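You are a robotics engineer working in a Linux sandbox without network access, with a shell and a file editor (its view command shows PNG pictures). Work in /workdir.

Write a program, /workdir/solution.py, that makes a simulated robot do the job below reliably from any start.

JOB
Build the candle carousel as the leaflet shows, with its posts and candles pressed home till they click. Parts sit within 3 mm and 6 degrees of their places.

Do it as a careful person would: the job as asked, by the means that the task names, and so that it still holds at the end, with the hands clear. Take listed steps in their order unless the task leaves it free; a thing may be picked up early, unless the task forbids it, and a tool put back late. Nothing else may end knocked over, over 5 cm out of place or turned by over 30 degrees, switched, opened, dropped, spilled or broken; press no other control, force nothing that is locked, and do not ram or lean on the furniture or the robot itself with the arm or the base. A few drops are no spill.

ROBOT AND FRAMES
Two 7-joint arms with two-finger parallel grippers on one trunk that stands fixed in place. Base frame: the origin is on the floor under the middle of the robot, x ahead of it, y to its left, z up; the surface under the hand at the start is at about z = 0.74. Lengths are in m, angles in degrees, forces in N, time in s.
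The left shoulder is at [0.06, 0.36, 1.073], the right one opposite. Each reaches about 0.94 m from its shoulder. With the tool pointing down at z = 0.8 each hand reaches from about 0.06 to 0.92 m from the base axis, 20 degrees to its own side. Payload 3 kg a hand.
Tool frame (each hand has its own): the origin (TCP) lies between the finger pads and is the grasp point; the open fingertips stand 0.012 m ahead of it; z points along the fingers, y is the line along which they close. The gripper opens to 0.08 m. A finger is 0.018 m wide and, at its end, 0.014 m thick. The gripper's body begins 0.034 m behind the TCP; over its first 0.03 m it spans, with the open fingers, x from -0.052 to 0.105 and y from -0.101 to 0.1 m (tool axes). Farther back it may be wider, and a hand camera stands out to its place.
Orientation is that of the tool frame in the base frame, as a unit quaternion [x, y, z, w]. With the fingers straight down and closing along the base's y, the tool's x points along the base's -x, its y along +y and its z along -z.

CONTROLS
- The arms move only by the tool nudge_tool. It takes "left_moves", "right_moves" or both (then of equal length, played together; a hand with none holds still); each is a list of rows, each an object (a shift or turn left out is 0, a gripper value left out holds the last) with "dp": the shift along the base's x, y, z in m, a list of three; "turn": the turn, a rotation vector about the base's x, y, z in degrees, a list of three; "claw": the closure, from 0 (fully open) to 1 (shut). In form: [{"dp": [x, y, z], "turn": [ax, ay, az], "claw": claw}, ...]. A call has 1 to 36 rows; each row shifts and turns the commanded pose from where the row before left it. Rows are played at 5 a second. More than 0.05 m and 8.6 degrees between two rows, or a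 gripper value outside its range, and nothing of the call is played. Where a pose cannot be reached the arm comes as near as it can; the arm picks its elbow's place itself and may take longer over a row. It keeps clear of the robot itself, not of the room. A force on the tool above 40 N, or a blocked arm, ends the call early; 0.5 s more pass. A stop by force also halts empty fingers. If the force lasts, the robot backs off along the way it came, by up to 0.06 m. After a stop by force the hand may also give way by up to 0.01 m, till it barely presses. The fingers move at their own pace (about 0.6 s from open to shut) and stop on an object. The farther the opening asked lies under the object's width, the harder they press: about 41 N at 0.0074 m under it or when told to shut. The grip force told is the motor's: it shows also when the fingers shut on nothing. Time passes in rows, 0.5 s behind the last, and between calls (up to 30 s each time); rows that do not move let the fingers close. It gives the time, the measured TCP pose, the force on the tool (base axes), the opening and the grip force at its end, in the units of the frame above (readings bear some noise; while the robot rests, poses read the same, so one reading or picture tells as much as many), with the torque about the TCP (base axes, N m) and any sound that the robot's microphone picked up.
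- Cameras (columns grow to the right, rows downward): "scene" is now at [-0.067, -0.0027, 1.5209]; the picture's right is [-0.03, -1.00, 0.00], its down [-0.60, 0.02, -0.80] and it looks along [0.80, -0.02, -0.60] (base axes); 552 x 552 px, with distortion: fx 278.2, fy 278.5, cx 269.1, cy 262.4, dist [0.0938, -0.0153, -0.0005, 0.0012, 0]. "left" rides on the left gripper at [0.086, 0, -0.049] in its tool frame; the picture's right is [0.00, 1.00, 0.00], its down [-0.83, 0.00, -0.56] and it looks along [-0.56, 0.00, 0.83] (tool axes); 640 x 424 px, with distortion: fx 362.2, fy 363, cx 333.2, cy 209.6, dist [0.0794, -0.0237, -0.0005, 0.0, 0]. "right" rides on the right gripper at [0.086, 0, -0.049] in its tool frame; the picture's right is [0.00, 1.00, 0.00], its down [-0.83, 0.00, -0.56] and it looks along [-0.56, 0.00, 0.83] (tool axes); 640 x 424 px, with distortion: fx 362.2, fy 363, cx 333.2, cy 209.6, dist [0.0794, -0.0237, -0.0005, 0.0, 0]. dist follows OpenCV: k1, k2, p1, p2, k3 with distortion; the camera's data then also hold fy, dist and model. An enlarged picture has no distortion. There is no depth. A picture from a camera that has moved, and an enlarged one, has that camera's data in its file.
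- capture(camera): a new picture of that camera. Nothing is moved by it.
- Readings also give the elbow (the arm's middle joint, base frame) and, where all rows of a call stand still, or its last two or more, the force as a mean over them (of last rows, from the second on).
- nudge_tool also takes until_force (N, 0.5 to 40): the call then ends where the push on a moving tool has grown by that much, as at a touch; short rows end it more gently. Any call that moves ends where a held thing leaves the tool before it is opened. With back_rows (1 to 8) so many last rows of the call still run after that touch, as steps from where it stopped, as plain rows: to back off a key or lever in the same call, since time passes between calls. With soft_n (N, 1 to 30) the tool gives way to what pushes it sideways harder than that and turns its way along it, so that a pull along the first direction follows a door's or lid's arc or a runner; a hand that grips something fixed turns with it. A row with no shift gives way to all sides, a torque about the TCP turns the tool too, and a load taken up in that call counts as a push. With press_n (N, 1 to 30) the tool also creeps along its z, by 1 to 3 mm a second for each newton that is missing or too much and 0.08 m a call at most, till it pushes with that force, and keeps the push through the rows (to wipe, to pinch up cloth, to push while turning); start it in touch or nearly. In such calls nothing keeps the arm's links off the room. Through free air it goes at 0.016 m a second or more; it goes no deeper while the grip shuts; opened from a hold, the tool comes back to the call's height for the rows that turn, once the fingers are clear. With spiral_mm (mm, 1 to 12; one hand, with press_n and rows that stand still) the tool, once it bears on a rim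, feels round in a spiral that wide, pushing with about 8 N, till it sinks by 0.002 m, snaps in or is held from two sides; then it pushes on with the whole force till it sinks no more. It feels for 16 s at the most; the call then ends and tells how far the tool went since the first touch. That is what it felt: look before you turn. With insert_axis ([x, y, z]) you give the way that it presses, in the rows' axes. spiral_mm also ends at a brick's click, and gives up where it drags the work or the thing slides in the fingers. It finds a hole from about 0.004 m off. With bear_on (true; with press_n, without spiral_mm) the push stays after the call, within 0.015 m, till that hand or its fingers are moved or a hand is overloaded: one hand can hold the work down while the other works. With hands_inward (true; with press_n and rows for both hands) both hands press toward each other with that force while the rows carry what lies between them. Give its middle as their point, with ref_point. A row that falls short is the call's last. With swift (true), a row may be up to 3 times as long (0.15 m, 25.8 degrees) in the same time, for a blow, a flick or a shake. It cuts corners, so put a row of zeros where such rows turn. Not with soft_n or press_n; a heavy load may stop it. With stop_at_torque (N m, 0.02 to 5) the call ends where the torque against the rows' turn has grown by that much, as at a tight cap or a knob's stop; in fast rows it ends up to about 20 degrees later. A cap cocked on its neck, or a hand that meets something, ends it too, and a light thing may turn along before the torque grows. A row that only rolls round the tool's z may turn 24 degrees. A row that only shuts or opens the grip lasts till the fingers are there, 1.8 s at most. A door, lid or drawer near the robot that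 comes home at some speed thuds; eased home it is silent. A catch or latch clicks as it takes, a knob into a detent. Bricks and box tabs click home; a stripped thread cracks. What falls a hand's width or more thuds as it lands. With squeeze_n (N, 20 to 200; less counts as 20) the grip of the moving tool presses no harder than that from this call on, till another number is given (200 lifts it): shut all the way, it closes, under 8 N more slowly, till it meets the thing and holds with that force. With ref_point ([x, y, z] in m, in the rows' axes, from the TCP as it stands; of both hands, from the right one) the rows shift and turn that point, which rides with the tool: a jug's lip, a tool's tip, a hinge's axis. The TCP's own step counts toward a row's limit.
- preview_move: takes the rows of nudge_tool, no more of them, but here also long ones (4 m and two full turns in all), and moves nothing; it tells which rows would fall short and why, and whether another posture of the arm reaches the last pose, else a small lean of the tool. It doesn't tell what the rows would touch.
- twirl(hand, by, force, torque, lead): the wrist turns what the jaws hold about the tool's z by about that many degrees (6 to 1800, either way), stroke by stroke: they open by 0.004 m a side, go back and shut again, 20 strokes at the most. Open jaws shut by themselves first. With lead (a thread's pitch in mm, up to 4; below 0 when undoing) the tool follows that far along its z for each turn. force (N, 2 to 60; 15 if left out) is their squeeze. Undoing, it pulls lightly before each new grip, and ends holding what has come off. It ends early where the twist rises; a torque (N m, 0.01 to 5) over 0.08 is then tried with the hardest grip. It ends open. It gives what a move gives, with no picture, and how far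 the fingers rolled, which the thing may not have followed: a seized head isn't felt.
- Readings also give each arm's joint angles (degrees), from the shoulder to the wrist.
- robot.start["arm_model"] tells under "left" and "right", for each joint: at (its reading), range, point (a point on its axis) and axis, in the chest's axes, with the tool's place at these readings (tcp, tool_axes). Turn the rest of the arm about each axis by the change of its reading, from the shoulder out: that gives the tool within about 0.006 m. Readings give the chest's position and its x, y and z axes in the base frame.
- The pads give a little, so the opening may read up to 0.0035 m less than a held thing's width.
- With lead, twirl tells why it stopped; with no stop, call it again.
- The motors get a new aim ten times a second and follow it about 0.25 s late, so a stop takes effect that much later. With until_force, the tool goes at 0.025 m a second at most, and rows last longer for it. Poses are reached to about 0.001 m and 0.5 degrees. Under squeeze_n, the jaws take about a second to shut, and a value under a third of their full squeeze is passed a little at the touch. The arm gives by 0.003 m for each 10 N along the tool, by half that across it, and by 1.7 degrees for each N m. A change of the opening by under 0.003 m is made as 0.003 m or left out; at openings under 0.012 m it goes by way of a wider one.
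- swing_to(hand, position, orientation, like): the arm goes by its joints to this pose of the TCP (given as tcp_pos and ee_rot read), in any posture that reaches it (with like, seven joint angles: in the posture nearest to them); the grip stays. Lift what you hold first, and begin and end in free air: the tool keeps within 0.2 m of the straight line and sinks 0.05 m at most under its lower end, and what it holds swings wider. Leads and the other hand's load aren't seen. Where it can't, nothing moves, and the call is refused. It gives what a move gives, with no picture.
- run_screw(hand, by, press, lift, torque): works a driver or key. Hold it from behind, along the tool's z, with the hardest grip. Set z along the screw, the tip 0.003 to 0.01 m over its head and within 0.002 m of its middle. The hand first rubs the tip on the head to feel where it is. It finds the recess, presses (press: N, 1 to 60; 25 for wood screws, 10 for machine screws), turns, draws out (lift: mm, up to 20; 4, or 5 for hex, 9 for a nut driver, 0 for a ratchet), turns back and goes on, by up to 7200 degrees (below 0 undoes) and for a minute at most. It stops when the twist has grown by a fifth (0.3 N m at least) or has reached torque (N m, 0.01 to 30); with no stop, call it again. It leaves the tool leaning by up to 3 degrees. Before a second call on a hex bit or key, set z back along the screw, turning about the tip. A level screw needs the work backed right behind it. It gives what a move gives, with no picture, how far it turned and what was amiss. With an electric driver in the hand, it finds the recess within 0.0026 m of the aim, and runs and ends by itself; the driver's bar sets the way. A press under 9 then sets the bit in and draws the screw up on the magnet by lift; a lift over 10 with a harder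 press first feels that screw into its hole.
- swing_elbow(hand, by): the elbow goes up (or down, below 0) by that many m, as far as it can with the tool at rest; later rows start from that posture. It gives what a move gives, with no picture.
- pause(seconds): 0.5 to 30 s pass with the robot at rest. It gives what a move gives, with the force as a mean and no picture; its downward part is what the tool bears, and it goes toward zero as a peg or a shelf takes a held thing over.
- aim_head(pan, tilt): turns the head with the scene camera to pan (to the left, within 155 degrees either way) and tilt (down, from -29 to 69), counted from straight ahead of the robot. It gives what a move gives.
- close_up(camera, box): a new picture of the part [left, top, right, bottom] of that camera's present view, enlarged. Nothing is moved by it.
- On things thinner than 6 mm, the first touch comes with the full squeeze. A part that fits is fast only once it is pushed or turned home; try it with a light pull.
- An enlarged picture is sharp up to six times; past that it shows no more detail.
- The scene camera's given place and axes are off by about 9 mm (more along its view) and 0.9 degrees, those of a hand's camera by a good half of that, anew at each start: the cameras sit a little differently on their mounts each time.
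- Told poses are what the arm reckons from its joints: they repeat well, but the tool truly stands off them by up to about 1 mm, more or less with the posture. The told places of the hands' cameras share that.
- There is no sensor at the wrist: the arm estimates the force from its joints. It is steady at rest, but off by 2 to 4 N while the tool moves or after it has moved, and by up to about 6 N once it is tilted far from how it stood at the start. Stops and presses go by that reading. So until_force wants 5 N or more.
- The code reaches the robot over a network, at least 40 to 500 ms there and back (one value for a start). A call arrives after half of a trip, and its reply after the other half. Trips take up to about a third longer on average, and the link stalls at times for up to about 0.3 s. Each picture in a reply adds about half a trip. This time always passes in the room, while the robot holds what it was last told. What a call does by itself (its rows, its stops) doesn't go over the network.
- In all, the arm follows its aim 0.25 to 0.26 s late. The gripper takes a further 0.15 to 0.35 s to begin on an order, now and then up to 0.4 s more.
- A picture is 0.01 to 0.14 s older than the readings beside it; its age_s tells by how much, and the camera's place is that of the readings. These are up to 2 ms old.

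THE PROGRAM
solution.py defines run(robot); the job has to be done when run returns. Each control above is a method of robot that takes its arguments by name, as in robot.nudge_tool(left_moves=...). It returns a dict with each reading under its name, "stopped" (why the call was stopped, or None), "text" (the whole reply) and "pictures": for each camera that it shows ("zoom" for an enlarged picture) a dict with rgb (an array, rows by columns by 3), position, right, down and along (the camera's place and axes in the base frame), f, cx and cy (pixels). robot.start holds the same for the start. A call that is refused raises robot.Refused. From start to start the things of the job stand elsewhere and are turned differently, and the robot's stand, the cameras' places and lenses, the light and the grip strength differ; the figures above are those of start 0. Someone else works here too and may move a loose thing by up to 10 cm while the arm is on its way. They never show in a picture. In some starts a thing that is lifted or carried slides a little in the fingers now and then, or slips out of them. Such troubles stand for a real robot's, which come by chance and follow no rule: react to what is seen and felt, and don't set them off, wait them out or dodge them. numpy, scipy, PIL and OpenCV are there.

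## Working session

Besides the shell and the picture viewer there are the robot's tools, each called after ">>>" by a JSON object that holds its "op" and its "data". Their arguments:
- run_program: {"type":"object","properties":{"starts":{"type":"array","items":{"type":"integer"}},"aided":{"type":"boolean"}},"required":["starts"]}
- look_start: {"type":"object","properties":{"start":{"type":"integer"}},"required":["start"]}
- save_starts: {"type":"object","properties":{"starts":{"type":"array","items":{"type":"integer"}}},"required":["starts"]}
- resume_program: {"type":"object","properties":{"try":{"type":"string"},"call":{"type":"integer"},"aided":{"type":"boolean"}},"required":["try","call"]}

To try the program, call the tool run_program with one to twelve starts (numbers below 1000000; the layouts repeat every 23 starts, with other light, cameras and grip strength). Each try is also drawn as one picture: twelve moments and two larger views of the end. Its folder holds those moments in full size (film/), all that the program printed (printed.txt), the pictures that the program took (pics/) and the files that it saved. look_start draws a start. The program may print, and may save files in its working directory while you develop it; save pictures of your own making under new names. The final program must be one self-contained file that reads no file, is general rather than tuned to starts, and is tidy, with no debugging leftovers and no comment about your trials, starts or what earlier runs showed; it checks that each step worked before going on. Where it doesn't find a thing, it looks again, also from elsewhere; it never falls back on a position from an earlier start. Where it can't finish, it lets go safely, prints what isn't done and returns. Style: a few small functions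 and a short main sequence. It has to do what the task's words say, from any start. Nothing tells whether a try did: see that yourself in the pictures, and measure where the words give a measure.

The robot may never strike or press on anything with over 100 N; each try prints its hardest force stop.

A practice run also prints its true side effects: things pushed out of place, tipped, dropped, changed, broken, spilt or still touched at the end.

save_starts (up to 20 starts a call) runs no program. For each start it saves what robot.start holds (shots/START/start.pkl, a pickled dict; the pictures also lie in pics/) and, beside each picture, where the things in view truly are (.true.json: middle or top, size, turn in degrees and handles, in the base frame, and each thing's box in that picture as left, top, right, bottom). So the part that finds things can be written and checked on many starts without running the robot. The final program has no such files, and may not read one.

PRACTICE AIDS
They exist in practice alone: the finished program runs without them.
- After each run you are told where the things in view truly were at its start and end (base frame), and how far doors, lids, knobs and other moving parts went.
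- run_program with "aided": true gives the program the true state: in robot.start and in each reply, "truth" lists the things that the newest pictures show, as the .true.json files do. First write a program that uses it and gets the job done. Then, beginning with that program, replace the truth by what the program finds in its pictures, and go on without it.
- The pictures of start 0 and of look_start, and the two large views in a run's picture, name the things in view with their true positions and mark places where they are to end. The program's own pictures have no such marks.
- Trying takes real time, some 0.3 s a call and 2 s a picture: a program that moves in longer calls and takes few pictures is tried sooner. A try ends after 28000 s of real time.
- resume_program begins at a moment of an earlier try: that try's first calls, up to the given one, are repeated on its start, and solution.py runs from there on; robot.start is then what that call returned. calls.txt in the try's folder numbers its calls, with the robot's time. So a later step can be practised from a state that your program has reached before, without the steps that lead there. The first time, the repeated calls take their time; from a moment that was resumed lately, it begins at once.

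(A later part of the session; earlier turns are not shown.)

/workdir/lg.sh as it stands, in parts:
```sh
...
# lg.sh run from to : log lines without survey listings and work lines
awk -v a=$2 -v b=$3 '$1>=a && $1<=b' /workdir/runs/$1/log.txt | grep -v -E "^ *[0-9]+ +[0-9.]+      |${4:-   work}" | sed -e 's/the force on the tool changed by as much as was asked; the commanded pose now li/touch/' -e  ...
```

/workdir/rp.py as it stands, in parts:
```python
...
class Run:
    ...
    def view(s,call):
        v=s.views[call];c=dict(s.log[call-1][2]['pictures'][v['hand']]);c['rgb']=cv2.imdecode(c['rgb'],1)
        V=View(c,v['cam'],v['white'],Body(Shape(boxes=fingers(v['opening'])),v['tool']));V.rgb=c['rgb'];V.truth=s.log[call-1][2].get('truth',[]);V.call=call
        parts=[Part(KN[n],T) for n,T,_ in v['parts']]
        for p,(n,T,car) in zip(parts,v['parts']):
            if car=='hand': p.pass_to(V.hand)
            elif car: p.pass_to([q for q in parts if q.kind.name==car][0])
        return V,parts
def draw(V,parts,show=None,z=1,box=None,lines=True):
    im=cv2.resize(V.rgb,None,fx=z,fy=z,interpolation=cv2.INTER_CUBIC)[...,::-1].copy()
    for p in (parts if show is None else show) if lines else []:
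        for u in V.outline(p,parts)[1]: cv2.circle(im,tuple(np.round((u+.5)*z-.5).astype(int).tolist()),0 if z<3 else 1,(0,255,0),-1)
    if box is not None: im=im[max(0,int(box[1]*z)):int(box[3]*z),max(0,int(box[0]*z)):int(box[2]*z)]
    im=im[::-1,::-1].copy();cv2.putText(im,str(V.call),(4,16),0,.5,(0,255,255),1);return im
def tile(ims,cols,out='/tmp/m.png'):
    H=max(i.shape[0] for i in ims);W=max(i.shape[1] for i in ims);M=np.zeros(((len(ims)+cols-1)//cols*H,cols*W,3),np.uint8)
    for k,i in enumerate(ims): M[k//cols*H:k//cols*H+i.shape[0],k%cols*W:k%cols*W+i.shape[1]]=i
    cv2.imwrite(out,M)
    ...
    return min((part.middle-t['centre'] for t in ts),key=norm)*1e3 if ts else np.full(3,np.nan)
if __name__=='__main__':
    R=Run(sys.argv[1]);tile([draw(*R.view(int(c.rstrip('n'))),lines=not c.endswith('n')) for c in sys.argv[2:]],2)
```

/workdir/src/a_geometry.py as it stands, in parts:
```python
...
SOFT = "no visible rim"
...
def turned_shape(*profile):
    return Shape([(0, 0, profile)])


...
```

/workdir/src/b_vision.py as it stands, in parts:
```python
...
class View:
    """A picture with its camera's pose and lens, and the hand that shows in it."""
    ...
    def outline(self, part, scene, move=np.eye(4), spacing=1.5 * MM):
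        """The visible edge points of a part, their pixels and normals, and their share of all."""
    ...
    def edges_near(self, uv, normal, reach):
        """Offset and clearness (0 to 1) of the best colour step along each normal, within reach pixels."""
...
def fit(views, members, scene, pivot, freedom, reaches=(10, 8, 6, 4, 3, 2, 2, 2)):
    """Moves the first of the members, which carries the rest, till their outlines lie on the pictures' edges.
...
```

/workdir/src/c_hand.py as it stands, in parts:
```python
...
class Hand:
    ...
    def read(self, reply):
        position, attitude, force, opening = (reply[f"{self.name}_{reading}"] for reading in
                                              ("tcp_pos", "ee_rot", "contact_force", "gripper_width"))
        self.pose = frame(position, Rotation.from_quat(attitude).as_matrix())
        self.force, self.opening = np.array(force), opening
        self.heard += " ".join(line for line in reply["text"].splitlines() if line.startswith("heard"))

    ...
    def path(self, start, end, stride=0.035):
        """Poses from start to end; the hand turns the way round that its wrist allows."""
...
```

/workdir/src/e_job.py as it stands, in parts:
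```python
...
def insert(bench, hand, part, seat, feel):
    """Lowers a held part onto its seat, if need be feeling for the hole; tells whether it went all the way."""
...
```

```bash
cd /workdir; grep -v -E "zoom|   work" runs/013_start0/log.txt | sed -e 's/the force on the tool changed by as much as was asked; the commanded pose now l/touch/' -e 's/stopped in row/row/' -e 's/  */ /g' | cut -c1-170; grep zoom runs/013_start0/log.txt | head -2 | cut -c1-1200
```

```text
 1 570.8 CHOOSE 1s left spindle [576.4 189.8 745.1] lean 2.9 spin 0 | tool [581.3 194.3 875. ] lean 177.1 spin -60 | seat [ 0 0 36]
 6 577.0 rest spindle moved [ 0.1 -0.1 0.8] lean 3.7 0.87 vs truth [ 1. 0.1 -0.2]
 9 581.8 fetched [576.6 189.7 745.9] lean 3.7 spin 0 vs truth [ 1. 0.1 -0.2] w 14.9 local [ 0.3 0.2 130.1] lean 179.7 spin -60
 13 587.0 LOOK spindle [ 0.3 0.2 130.1] lean 179.7 spin -60
 18 590.1 LOOK spindle [ 0.3 0.2 130.1] lean 179.7 spin -60
 23 597.1 LOOK spindle [ 0.3 0.2 130.1] lean 179.7 spin -60
 28 599.7 LOOK spindle [ 0.3 0.2 130.1] lean 179.7 spin -60
 33 606.1 LOOK spindle [ 0.3 0.2 130.1] lean 179.7 spin -60
 35 606.1 aligned True [ -0.3 -0.2 120.9] lean 0.2 spin 0 | tool [ 610.8 25.7 1026.7] lean 179.4 spin -122
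 40 614.0 LOOK spindle [ 0.3 0.2 130.1] lean 179.7 spin -60
 42 614.0 aligned True [ 0.5 -0.1 26.1] lean 0.6 spin 0 | tool [610.4 25.8 932.2] lean 179.4 spin -122
 44 617.6 -> row 1 (left hand): touchi [] [0.6106, 0.0252, 0.9061] [1.0, -0.6, 0.9] 0.0149
 44 617.6 inserted True [-0.7 -0.3 0. ] lean 0.4 spin 0 [ 1. -0.6 0.9]
 48 620.8 rest spindle moved [-0.8 -0.7 -0.2] lean 0.6 0.86 vs truth [ 0.7 -0.9 0.2]
 48 620.8 DONE spindle
 48 620.8 CHOOSE 7s left candle [ 563.8 -169.4 745.7] lean 0.0 spin 0 | tool [ 563.8 -169.4 801.7] lean 170.0 spin -60 | seat [86. 0. 23.]
 53 638.0 rest candle moved [ 2.1 -1.1 -0. ] lean 0.1 0.70 vs truth [ 0.9 -0.4 2.7]
 56 642.9 fetched [ 565.9 -170.4 745.7] lean 0.1 spin 0 vs truth [-0.1 -1.4 2.7] w 13.7 local [ 9.1 -0.5 55.3] lean 170.1 spin -60
 60 650.0 LOOK candle [ 9.1 -0.5 55.3] lean 170.1 spin -60
 65 659.0 LOOK candle [ 9.1 -0.5 55.3] lean 170.1 spin -60
 67 659.0 aligned True [-0.4 0.4 22.4] lean 0.2 spin 0 | tool [696.8 21.5 841.6] lean 170.1 spin 178
 69 662.4 -> row 1 (left hand): touchi [] [0.6963, 0.0217, 0.8199] [1.9, -0.5, 0.1] 0.0137
 69 662.4 inserted True [-0.4 0.2 0.7] lean 0.3 spin 0 [ 1.9 -0.5 0.1]
 73 665.5 -> ['heard: snap'] [0.6969, 0.0219, 0.8185] [-4.4, 3.2, 19.5] 0.0137
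 74 666.3 pressed True [ 4.4 -0.6 -2.5]
 78 669.5 rest candle moved [ 0.7 -0.1 -0.1] lean 0.0 0.72 vs truth [ 0.7 -1.3 2.8]
 78 669.5 DONE candle
 78 669.5 CHOOSE 4s left candle [ 564.7 -229.1 745.3] lean 0.0 spin 0 | tool [ 564.7 -229.1 801.3] lean 160.0 spin -60 | seat [ 0. 86. 23.]
 84 686.2 rest candle moved [ 1.6 -1.5 0.2] lean 0.1 0.73 vs truth [ 1.4 -0.6 2.4]
 87 692.5 fetched [ 566.3 -230.6 745.4] lean 0.1 spin 0 vs truth [ 1.4 -0.6 2.4] w 13.8 local [20.2 0.3 54. ] lean 159.6 spin -58
 91 698.0 LOOK candle [20.2 0.3 54. ] lean 159.6 spin -58
 96 707.2 LOOK candle [20.2 0.3 54. ] lean 159.6 spin -58
 101 709.8 LOOK candle [20.2 0.3 54. ] lean 159.6 spin -58
 106 712.5 LOOK candle [20.2 0.3 54. ] lean 159.6 spin -58
 111 715.0 LOOK candle [20.2 0.3 54. ] lean 159.6 spin -58
 113 715.0 aligned True [-0.2 -0.1 21.9] lean 0.1 spin 0 | tool [614.1 111.2 842.6] lean 159.6 spin -92
 115 718.4 -> row 1 (left hand): touchi ['heard: snap'] [0.6136, 0.1112, 0.8198] [-0.8, 0.9, -1.4] 0.0138
 115 718.4 inserted True [-0.4 -0.4 -0.9] lean 0.1 spin -0 [-0.8 0.9 -1.4]
 116 719.2 pressed True [-1.4 1.1 -1.9]
 120 722.4 rest candle moved [ 0.1 -0.3 0.1] lean 0.1 0.68 vs truth [ 1.2 -1.3 3. ]
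 120 722.4 DONE candle
 120 722.4 CHOOSE 2s right candle [ 565.6 -289.4 744. ] lean 0.0 spin 0 | tool [ 565.6 -289.4 800. ] lean 170.0 spin 60 | seat [-86. 0. 23.]
 127 744.0 rest candle moved [ 0. -0.1 0.2] lean 0.1 0.75 vs truth [0.7 0.5 1.2]
 130 748.7 fetched [ 565.7 -289.4 744.2] lean 0.1 spin 0 vs truth [-0.3 0.5 1.2] w 13.8 local [ 9.2 0.6 55.7] lean 170.3 spin 59
 134 754.0 LOOK candle [ 9.2 0.6 55.7] lean 170.3 spin 59
 139 761.1 LOOK candle [ 9.2 0.6 55.7] lean 170.3 spin 59
 144 763.6 LOOK candle [ 9.2 0.6 55.7] lean 170.3 spin 59
 146 763.6 aligned True [ 0.2 -0.2 21.9] lean 0.3 spin -0 | tool [522.6 27.5 841.3] lean 170.1 spin -2
 148 767.0 -> row 1 (right hand): touch ['heard: snap'] [0.5235, 0.0281, 0.8176] [-1.6, 0.5, -0.8] 0.0138
 148 767.0 inserted True [ 0.2 0.4 -1.8] lean 0.2 spin -0 [-1.6 0.5 -0.8]
 149 767.8 pressed True [-2.2 -0.1 -0.8]
 153 770.9 rest candle moved [-0.2 -0.1 -0.2] lean 0.0 0.71 vs truth [-0.5 -0.3 2.7]
 153 770.9 DONE candle
 153 770.9 CHOOSE 1s right candle [ 566.5 -349.9 744.5] lean 0.0 spin 0 | tool [ 566.5 -349.9 800.5] lean 170.0 spin 60 | seat [ -0. -86. 23.]
 159 783.3 rest candle moved [-0.7 0.1 0.1] lean 0.0 0.76 vs truth [0.8 0.1 1.5]
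 162 788.0 fetched [ 565.8 -349.9 744.5] lean 0.0 spin 0 vs truth [0.8 0.1 0.5] w 13.8 local [ 8.9 -0.5 54.6] lean 169.9 spin 60
 166 793.4 LOOK candle [ 8.9 -0.5 54.6] lean 169.9 spin 60
 171 800.5 LOOK candle [ 8.9 -0.5 54.6] lean 169.9 spin 60
 176 803.0 LOOK candle [ 8.9 -0.5 54.6] lean 169.9 spin 60
 178 803.0 aligned True [-0. -0.4 21.9] lean 0.1 spin -0 | tool [606.9 -62.2 840.1] lean 169.7 spin 89
 180 806.4 -> row 1 (right hand): touch [] [0.607, -0.0615, 0.8174] [-1.1, -1.3, 1.9] 0.0137
 180 806.4 inserted True [ 0.5 0.1 -0.8] lean 0.1 spin -0 [-1.1 -1.3 1.9]
 183 808.8 -> ['heard: snap'] [0.6072, -0.061, 0.8163] [-5.4, -3.2, 18.9] 0.0137
 184 809.5 pressed True [ 0. 1.8 -0.5]
 188 812.7 rest candle moved [0.2 0.2 0.1] lean 0.1 0.74 vs truth [0.1 0.1 2.9]
 188 812.7 DONE candle
 188 812.7 CHOOSE 0s right vane wheel [ 763.6 -313.4 745.9] lean 0.1 spin 12 | tool [ 763.6 -313.4 782.9] lean 179.9 spin 42 | seat [ 0 0 172]
 194 824.6 rest vane wheel moved [-0.8 -2.4 -0.5] lean 0.1 0.94 vs truth [-0.2 -0.8 -0.6]
 197 830.0 fetched [ 762.8 -315.7 745.4] lean 0.1 spin 12 vs truth [-0.2 -0.8 -0.6] w 22.8 local [-0.2 0.1 36.9] lean 179.9 spin 30
 201 835.8 LOOK vane wheel [-0.2 0.1 36.9] lean 179.9 spin 30
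 203 835.8 TROUBLE in locate_work the base is not where it was
 206 842.5 LOOK vane wheel [-0.2 0.1 36.9] lean 179.9 spin 30
 208 842.5 TROUBLE in locate_work the base is not where it was
 211 849.2 LOOK vane wheel [-0.2 0.1 36.9] lean 179.9 spin 30
 213 849.2 TROUBLE in locate_work the base is not where it was
 213 849.2 aligned True [ 0.3 0.2 33.2] lean 0.2 spin -0 | tool [609.8 24.7 982. ] lean 179.9 spin 88
 215 857.4 -> row 2 (right hand): touch [] [0.6105, 0.0246, 0.9443] [-0.8, -0.2, 2.2] 0.0228
 215 857.4 inserted True [ 0.3 -0.5 -4.5] lean 0.3 spin -0 [-0.8 -0.2 2.2]
 215 857.4 SEAT [ 0.6 0. 167.5] lean 0.3 spin 60
 219 860.6 rest vane wheel moved [-0.7 -0.3 0.1] lean 0.4 0.87 vs truth [-0.4 -0.7 -0.2]
 219 860.6 SEAT [ -0.9 -0.2 167.8] lean 0.2 spin 60
 219 860.6 END cpu 50
  14  587.0 zoom 1.44 times; it has an f, cx and cy of its own {'position': array([0.7, 0.1, 1.1]), 'right': array([ 0.9, -0.5, -0. ]), 'down': array([-0.4, -0.7,  0.6]), 'along': array([-0.3, -0.5, -0.8]), 'f': 521.9, 'cx': 351.7, 'cy': 122.4, 'age_s': 0.043} (422, 640, 3)
  15  587.0 zoom {'position': array([0.7, 0.1, 1.1]), 'right': array([ 0.9, -0.5, -0. ]), 'down': array([-0.4, -0.7,  0.6]), 'along': array([-0.3, -0.5, -0.8]), 'f': 2191.4, 'cx': 381.5, 'cy': 551.3, 'age_s': 0.016} (422, 640, 3) [{'name': 'brass spindle', 'centre': [0.611, 0.027, 0.988], 'size': [0.016, 0.016, 0.15], 'yaw': -152.0, 'tilt': 1, 'foot_top_z': [0.913, 1.063]}]
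```

View /workdir/runs/013_start0/film.png

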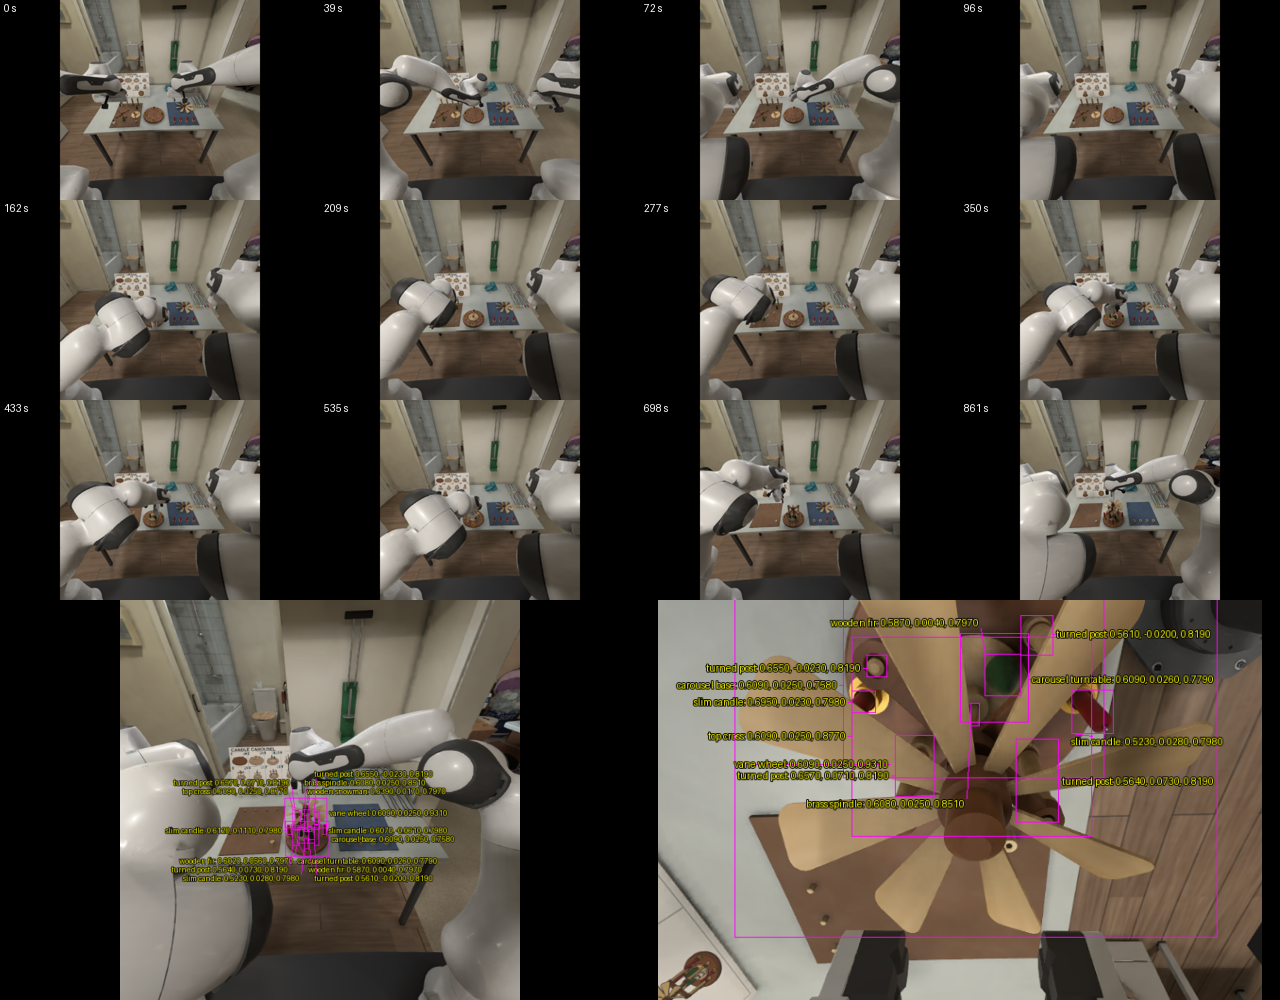

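```bash
cd /workdir && cat >> rp.py <<'E'
def zoomview(R,call,k):
    V,parts=R.view(call);c=dict(R.log[call-1+k][2]['pictures']['zoom']);c['rgb']=cv2.imdecode(c['rgb'],1)
    Z=View(c,V.pose,R.views[call]['white'],V.hand);Z.rgb=c['rgb'];Z.truth=V.truth;Z.call=call+k;return Z,parts,V
E
python - <<'E'
s=open('rp.py').read()
i=s.index("if __name__");j=s.index("def zoomview")
open('rp.py','w').write(s[:i]+s[j:]+s[i:j])
E
cat > /tmp/a.py <<'E'
import sys; sys.path.insert(0,'/workdir')
from rp import *
R=Run('013_start0');ims=[]
for c,k in ((33,1),(33,2),(111,1),(111,2)):
    Z,parts,V=zoomview(R,c,k)
    ims+= [draw(Z,parts,show=[p for p in parts if p.carrier is V.hand])]
ims+=[draw(*R.view(211)),draw(*R.view(219))]
tile(ims,2)
E
python /tmp/a.py
```

```text
(no output)
```

View /tmp/m.png

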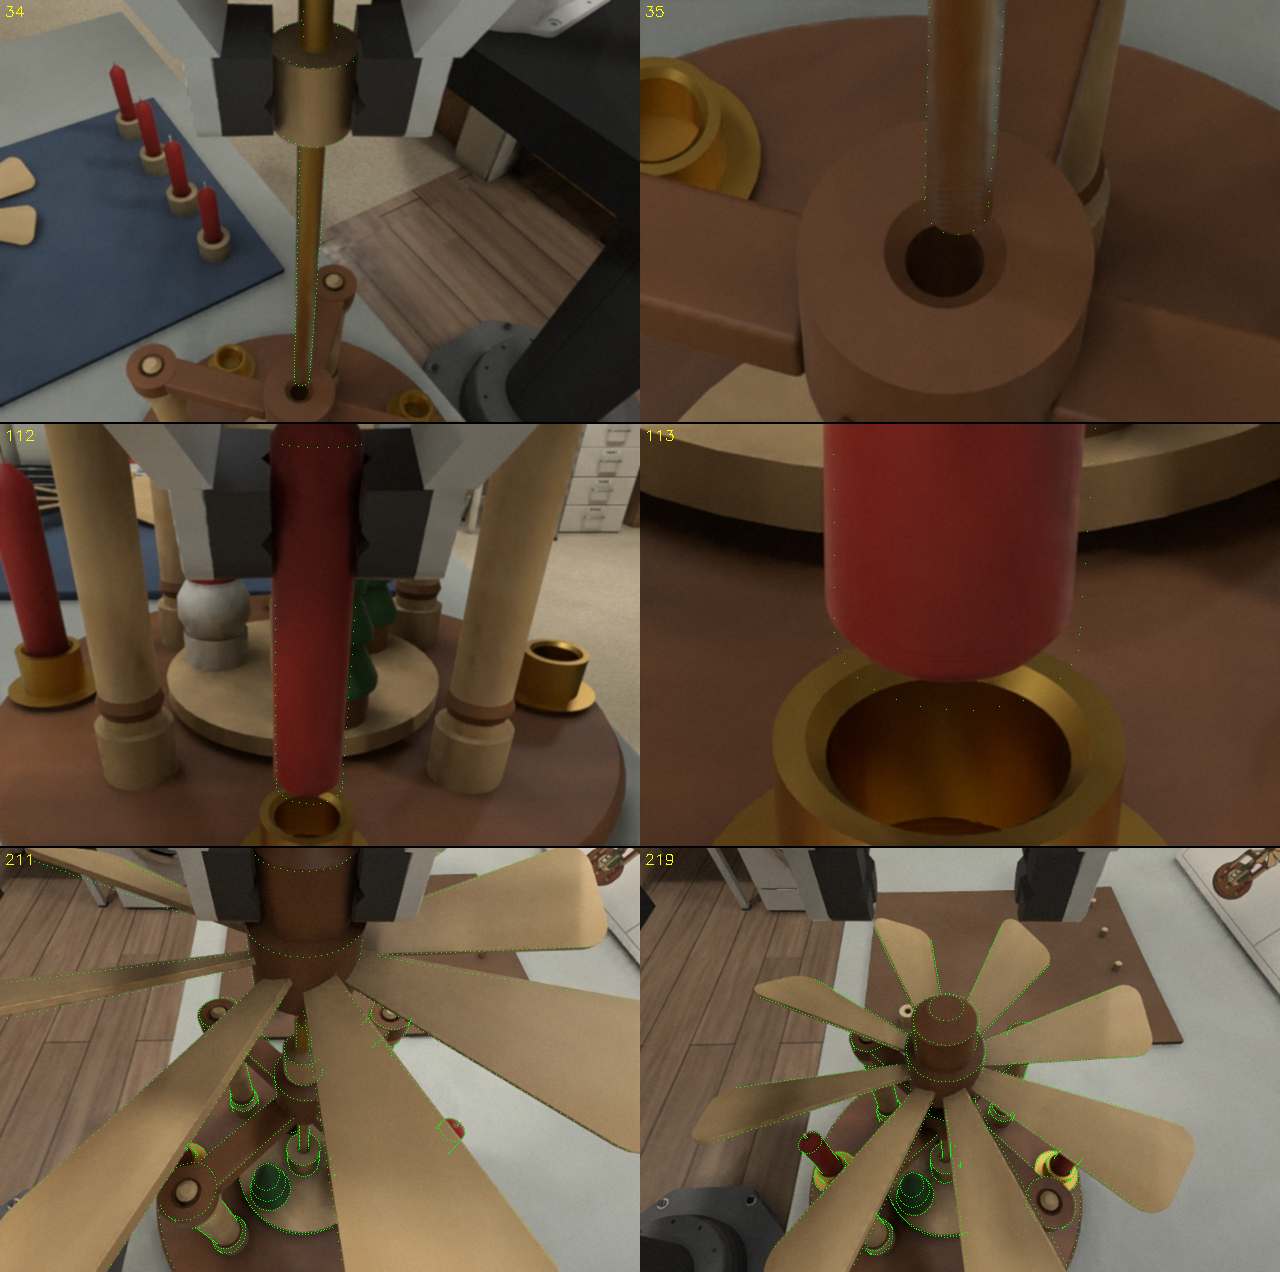

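```bash
cd /workdir && cat > /tmp/a.py <<'E'
import sys; sys.path.insert(0,'/workdir')
from rp import *
R=Run('013_start0');ims=[]
for c,k in ((60,2),(134,2),(166,2),(13,2)):
    Z,parts,V=zoomview(R,c,k)
    im=Z.rgb[::-1,::-1,::-1].astype(float); im=np.clip((im/255)**0.7*255*1.1,0,255).astype(np.uint8)
    ims+= [im]
tile(ims,2)
E
python /tmp/a.py
```

```text
(no output)
```

View /tmp/m.png

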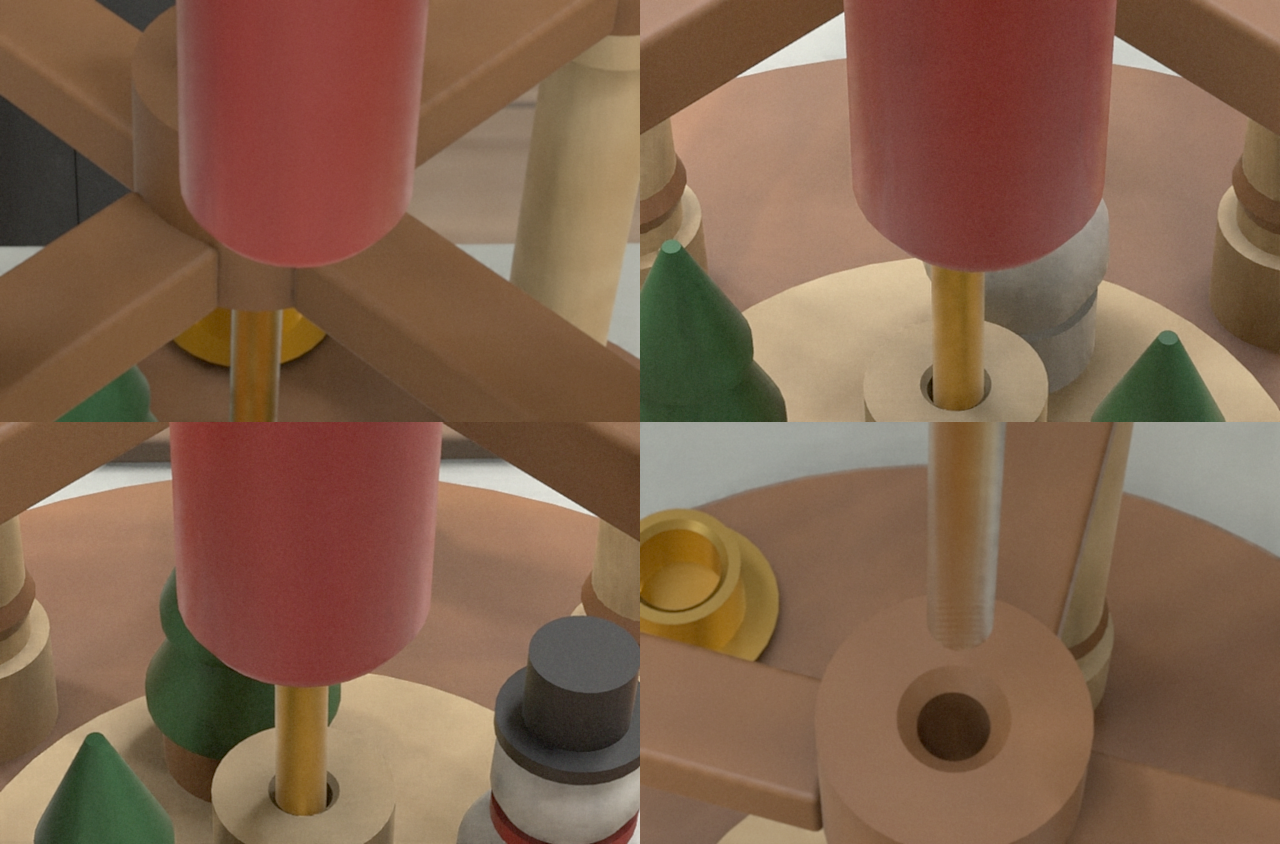

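```bash
cd /workdir && cat > /tmp/b.py <<'E'
import sys; sys.path.insert(0,'/workdir')
from rp import *
R=Run('013_start0')
data=[zoomview(R,c,2) for c in (60,65,91,111,134,144,166,176)]
for r,cr,cz in [(7,1,1),(7,1.5,1.5),(7,2,2),(7,1.5,2.5),(7,1,2),(7,2,3),(6.9,1.5,1.5),(6.9,2,2)]:
    sh=turned_shape((r-cr,0),(r,cz),(r,64),(2,70,SOFT))
    out=[];res=[]
    for Z,parts,V in data:
        p=[p for p in parts if p.carrier is V.hand][0];p.shape=sh
        if not hasattr(p,'l0'): p.l0=p.local
        p.local=p.l0
        fit([V],[p],[],V.hand.pose,(1,0.6,1,1,2,2),(8,6,4,3,2,2)); a=(inv(p.l0)@p.local); a=(p.local-p.l0)[[0,2],3]*1e3
        fit([V,Z],[p],[],V.hand.pose,(1,0.6,1,1,2,2),(8,6,4,3,2,2,2,2)); b=(p.local-p.l0)[[0,2],3]*1e3
        _,uv,n,_=Z.outline(p,[]);o,c=Z.edges_near(uv,n,4);res.append(np.sqrt(np.average(o**2,weights=c+1e-6)))
        out.append(np.r_[a,b])
    out=np.array(out);print((r,cr,cz),'plain',out[:,:2].mean(0),out[:,:2].std(0),'zoom',out[:,2:].mean(0),out[:,2:].std(0),'res %.2f'%np.mean(res))
    if cr==1.5 and cz==1.5 and r==7: print(out.T)
E
python /tmp/b.py
```

```text
(7, 1, 1) plain [-0.8  0.1] [0.4 0.2] zoom [-1.  0.] [0.3 0.3] res 1.56
(7, 1.5, 1.5) plain [-0.3  0.1] [0.3 0.2] zoom [-0.5  0. ] [0.4 0.3] res 1.65
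[[ 0.1 -0.2 -0.2 -1.  -0.2 -0.1 -0.7 -0.5]
 [ 0.2  0.1  0.   0.5  0.   0.1 -0.1 -0. ]
 [-0.4 -0.4 -0.3 -1.   0.2 -0.4 -0.8 -0.8]
 [ 0.4  0.2 -0.2  0.5 -0.5  0.1 -0.1  0.1]]
(7, 2, 2) plain [0.1 0.1] [0.3 0.1] zoom [-0.1  0.1] [0.3 0.4] res 1.56
(7, 1.5, 2.5) plain [0.  0.1] [0.2 0.1] zoom [0. 0.] [0.3 0.4] res 1.44
(7, 1, 2) plain [-0.3  0.1] [0.3 0.1] zoom [-0.3  0. ] [0.3 0.3] res 1.65
(7, 2, 3) plain [0.5 0.1] [0.2 0.1] zoom [0.5 0.1] [0.3 0.4] res 1.20
(6.9, 1.5, 1.5) plain [-0.2  0. ] [0.3 0.1] zoom [-0.4  0. ] [0.2 0.2] res 1.63
(6.9, 2, 2) plain [0.2 0. ] [0.3 0.1] zoom [0.1 0. ] [0.3 0.1] res 1.58
```

```bash
cd /workdir && for r in 010_start0 012_start0 012_start8; do echo $r; grep -A7 -E "CHOOSE.*(fir|snow)" runs/$r/log.txt | grep -E "CHOOSE|fetched|->|held" | sed -e 's/  */ /g' | cut -c1-190; done
```

```text
010_start0
 105 198.4 CHOOSE 1s left fir [599.7 309.9 744.2] lean 0.1 spin 0 | tool [599.7 309.9 772.2] lean 179.9 spin -45 | seat [31. 0. 6.]
 114 214.9 fetched [599.4 310.6 744.9] lean 0.1 spin -0 vs truth [-0.6 -0.4 -2.7] w 19.5 local [ 1. -1.1 30.9] lean 179.8 spin -45
 119 220.6 held [ 0.7 -0.1 30.9] lean 179.6 spin -45 0.74 w 19.5 vs truth [ 0.6 -0.3 -2.6] 0.0s
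 122 227.8 held [ 0.6 -0.1 30.9] lean 179.4 spin -44 0.74 w 19.5 vs truth [-0.3 -0.6 -2.3] 0.0s
 131 235.9 CHOOSE 1s left fir [751.3 207.2 748.8] lean 0.0 spin 0 | tool [751.3 207.2 776.8] lean 170.0 spin 45 | seat [-15.5 26.8 6. ]
 140 253.9 fetched [755. 206.3 745.6] lean 0.0 spin 0 vs truth [-1. -0.7 -1. ] w 19.8 local [ 5.3 0.3 29.5] lean 169.9 spin 45
 144 262.2 held [ 3.5 0. 30. ] lean 171.3 spin 45 0.72 w 19.6 vs truth [ 0.4 -0.4 -2.1] 0.0s
 147 268.2 held [ 3.4 -0.1 30.4] lean 171.1 spin 45 0.72 w 19.6 vs truth [ 0.3 -0.2 -1.7] 0.0s
 153 274.0 CHOOSE 0s left snowman [566.2 389.5 743.6] lean 0.1 spin 0 | tool [566.2 389.4 768.6] lean 179.9 spin -45 | seat [-15.5 -26.8 6. ]
 162 291.2 fetched [565.5 389.7 744.7] lean 0.2 spin 0 vs truth [ 0.6 -0.4 -1.3] w 22.6 local [-0.5 -0.2 24.4] lean 179.9 spin -45
 166 296.9 held [-0. -0. 26.] lean 178.8 spin -45 0.87 w 22.5 vs truth [-0.7 0.1 -0.4] 0.1s
 169 304.4 held [-0.2 0. 26.3] lean 179.4 spin -45 0.76 w 22.5 vs truth [-0.2 -0.4 -0.9] 0.0s
012_start0
 105 198.5 CHOOSE 1s left fir [599.7 310.5 744.3] lean 0.0 spin 0 | tool [599.7 310.5 772.3] lean 180.0 spin -45 | seat [31. 0. 6.]
 114 215.0 -> stopped in row 1 (left hand): the force on the tool passed its limit at 40 N (the readings are from after the [] [0.6025, 0.3112, 0.777] [0.8, -1.4, 1.7] 0.0195
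 114 215.0 fetched [600.5 310.7 744.6] lean 0.1 spin 0 vs truth [-0.5 -1.3 -1.9] w 19.5 local [ 1.3 -1.7 32.4] lean 179.7 spin -45
 118 219.9 TROUBLE in measure_held the fir is not seen in the fingers
 120 231.3 -> stopped in row 5 (left hand): the force on the tool changed by as much as was asked; the commanded pose now li [] [0.6032, 0.3123, 0.7767] [1.5, -0.5, 0.5] 0.0195
 141 254.4 CHOOSE 2s left fir [602.5 311.6 744.4] lean 0.0 spin -0 | tool [602.5 311.6 772.4] lean 180.0 spin -45 | seat [31. 0. 6.]
 151 282.5 -> stopped in row 1 (left hand): the force on the tool passed its limit at 40 N (the readings are from after the [] [0.6027, 0.3111, 0.7764] [1.4, -1.5, 0.9] 0.0195
 151 282.5 fetched [603. 311.7 744.6] lean 0.1 spin -0 vs truth [ 1. 0.7 -1.9] w 19.5 local [ 0.3 0.8 31.8] lean 179.6 spin -45
 155 287.4 held [-0.2 0.6 31.5] lean 179.7 spin -45 0.77 w 19.5 vs truth [ 1.4 -0.4 -0.4] 0.2s
 158 294.7 held [-0.1 0.6 31.4] lean 179.7 spin -45 0.74 w 19.5 vs truth [ 1.2 -0.1 -1. ] 0.2s
 173 306.8 CHOOSE 1s left fir [752.8 208. 747.8] lean 0.0 spin 0 | tool [752.8 208. 775.8] lean 170.0 spin 45 | seat [-15.5 26.8 6. ]
 182 324.4 fetched [754.6 206.6 747. ] lean 0.0 spin 0 vs truth [-0.4 -1.4 0.5] w 19.6 local [ 5.4 0.2 29.4] lean 170.0 spin 45
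 186 332.4 held [ 3.4 0.6 30.9] lean 171.3 spin 45 0.70 w 19.5 vs truth [ 1.3 -1. -0.4] 0.2s
 189 338.4 held [ 3.2 0.5 31.3] lean 171.1 spin 45 0.69 w 19.5 vs truth [ 0.5 -0.7 -0.9] 0.2s
 204 350.7 CHOOSE 0s left snowman [566.2 390.1 743.7] lean 0.1 spin -0 | tool [566.2 390. 768.7] lean 179.9 spin -45 | seat [-15.5 -26.8 6. ]
 213 367.9 fetched [567.1 389.9 744.7] lean 0.1 spin -0 vs truth [ 2.2 -0.1 -1.3] w 22.6 local [ 0.2 0.6 25.2] lean 179.8 spin -45
 217 374.9 held [ 0.6 0.5 25. ] lean 179.8 spin -45 0.90 w 22.6 vs truth [ 1.4 -0.3 -1. ] 0.3s
 220 382.3 held [ 0.7 0.6 25. ] lean 179.9 spin -45 0.81 w 22.6 vs truth [ 1.4 0.3 -0.4] 0.3s
012_start8
 146 286.3 CHOOSE 2s left fir [797.6 222.7 746.5] lean 0.0 spin 0 | tool [797.6 222.7 774.5] lean 180.0 spin 30 | seat [-15.5 26.8 6. ]
 155 304.2 -> stopped in row 1 (left hand): the force on the tool passed its limit at 40 N (the readings are from after the [] [0.7972, 0.2222, 0.7756] [0.2, 1.0, 0.7] 0.0196
 155 304.2 fetched [797. 222.2 745.7] lean 0.0 spin 0 vs truth [-1.1 0.2 -0.8] w 19.6 local [ 0.5 0. 29.9] lean 179.5 spin 30
 159 308.6 held [ 0.2 0.4 30.2] lean 179.5 spin 30 0.85 w 19.6 vs truth [-0.7 0.5 -0.9] 0.2s
 162 313.4 held [ 0.3 0.4 30.1] lean 179.3 spin 30 0.85 w 19.6 vs truth [-1.3 1.2 -0.2] 0.2s
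 168 319.4 CHOOSE 1s left fir [805.7 276.3 746.6] lean 0.0 spin 0 | tool [805.7 276.3 774.6] lean 170.0 spin 30 | seat [31. 0. 6.]
 177 335.6 fetched [804.9 275.7 745.9] lean 0.1 spin 0 vs truth [-2.2 -0.3 0.4] w 19.4 local [ 5.5 0.8 29.6] lean 169.8 spin 30
 181 342.6 held [ 4.6 0.5 30.3] lean 171.2 spin 30 0.80 w 19.4 vs truth [ 1.6 1.2 -0.9] 0.3s
 184 348.1 held [ 4.6 0.5 30.3] lean 171.5 spin 30 0.84 w 19.4 vs truth [ 1. 1.8 -0.6] 0.2s
 193 355.9 CHOOSE 1s left snowman [656.8 364.2 746.1] lean 0.1 spin 0 | tool [656.8 364.2 771.1] lean 179.9 spin -45 | seat [-15.5 -26.8 6. ]
 202 372.7 fetched [656.7 364.5 745.1] lean 0.1 spin 0 vs truth [-0.3 0.5 -0.9] w 22.9 local [-0.2 0.2 25.7] lean 179.7 spin -45
 206 378.1 held [-0.1 0.5 25.5] lean 179.6 spin -45 0.96 w 22.9 vs truth [ 0.1 0.6 -1.5] 0.2s
 209 385.4 held [-0.2 0.5 25.5] lean 179.6 spin -45 0.89 w 22.9 vs truth [-0.5 1.3 -0.5] 0.2s
```

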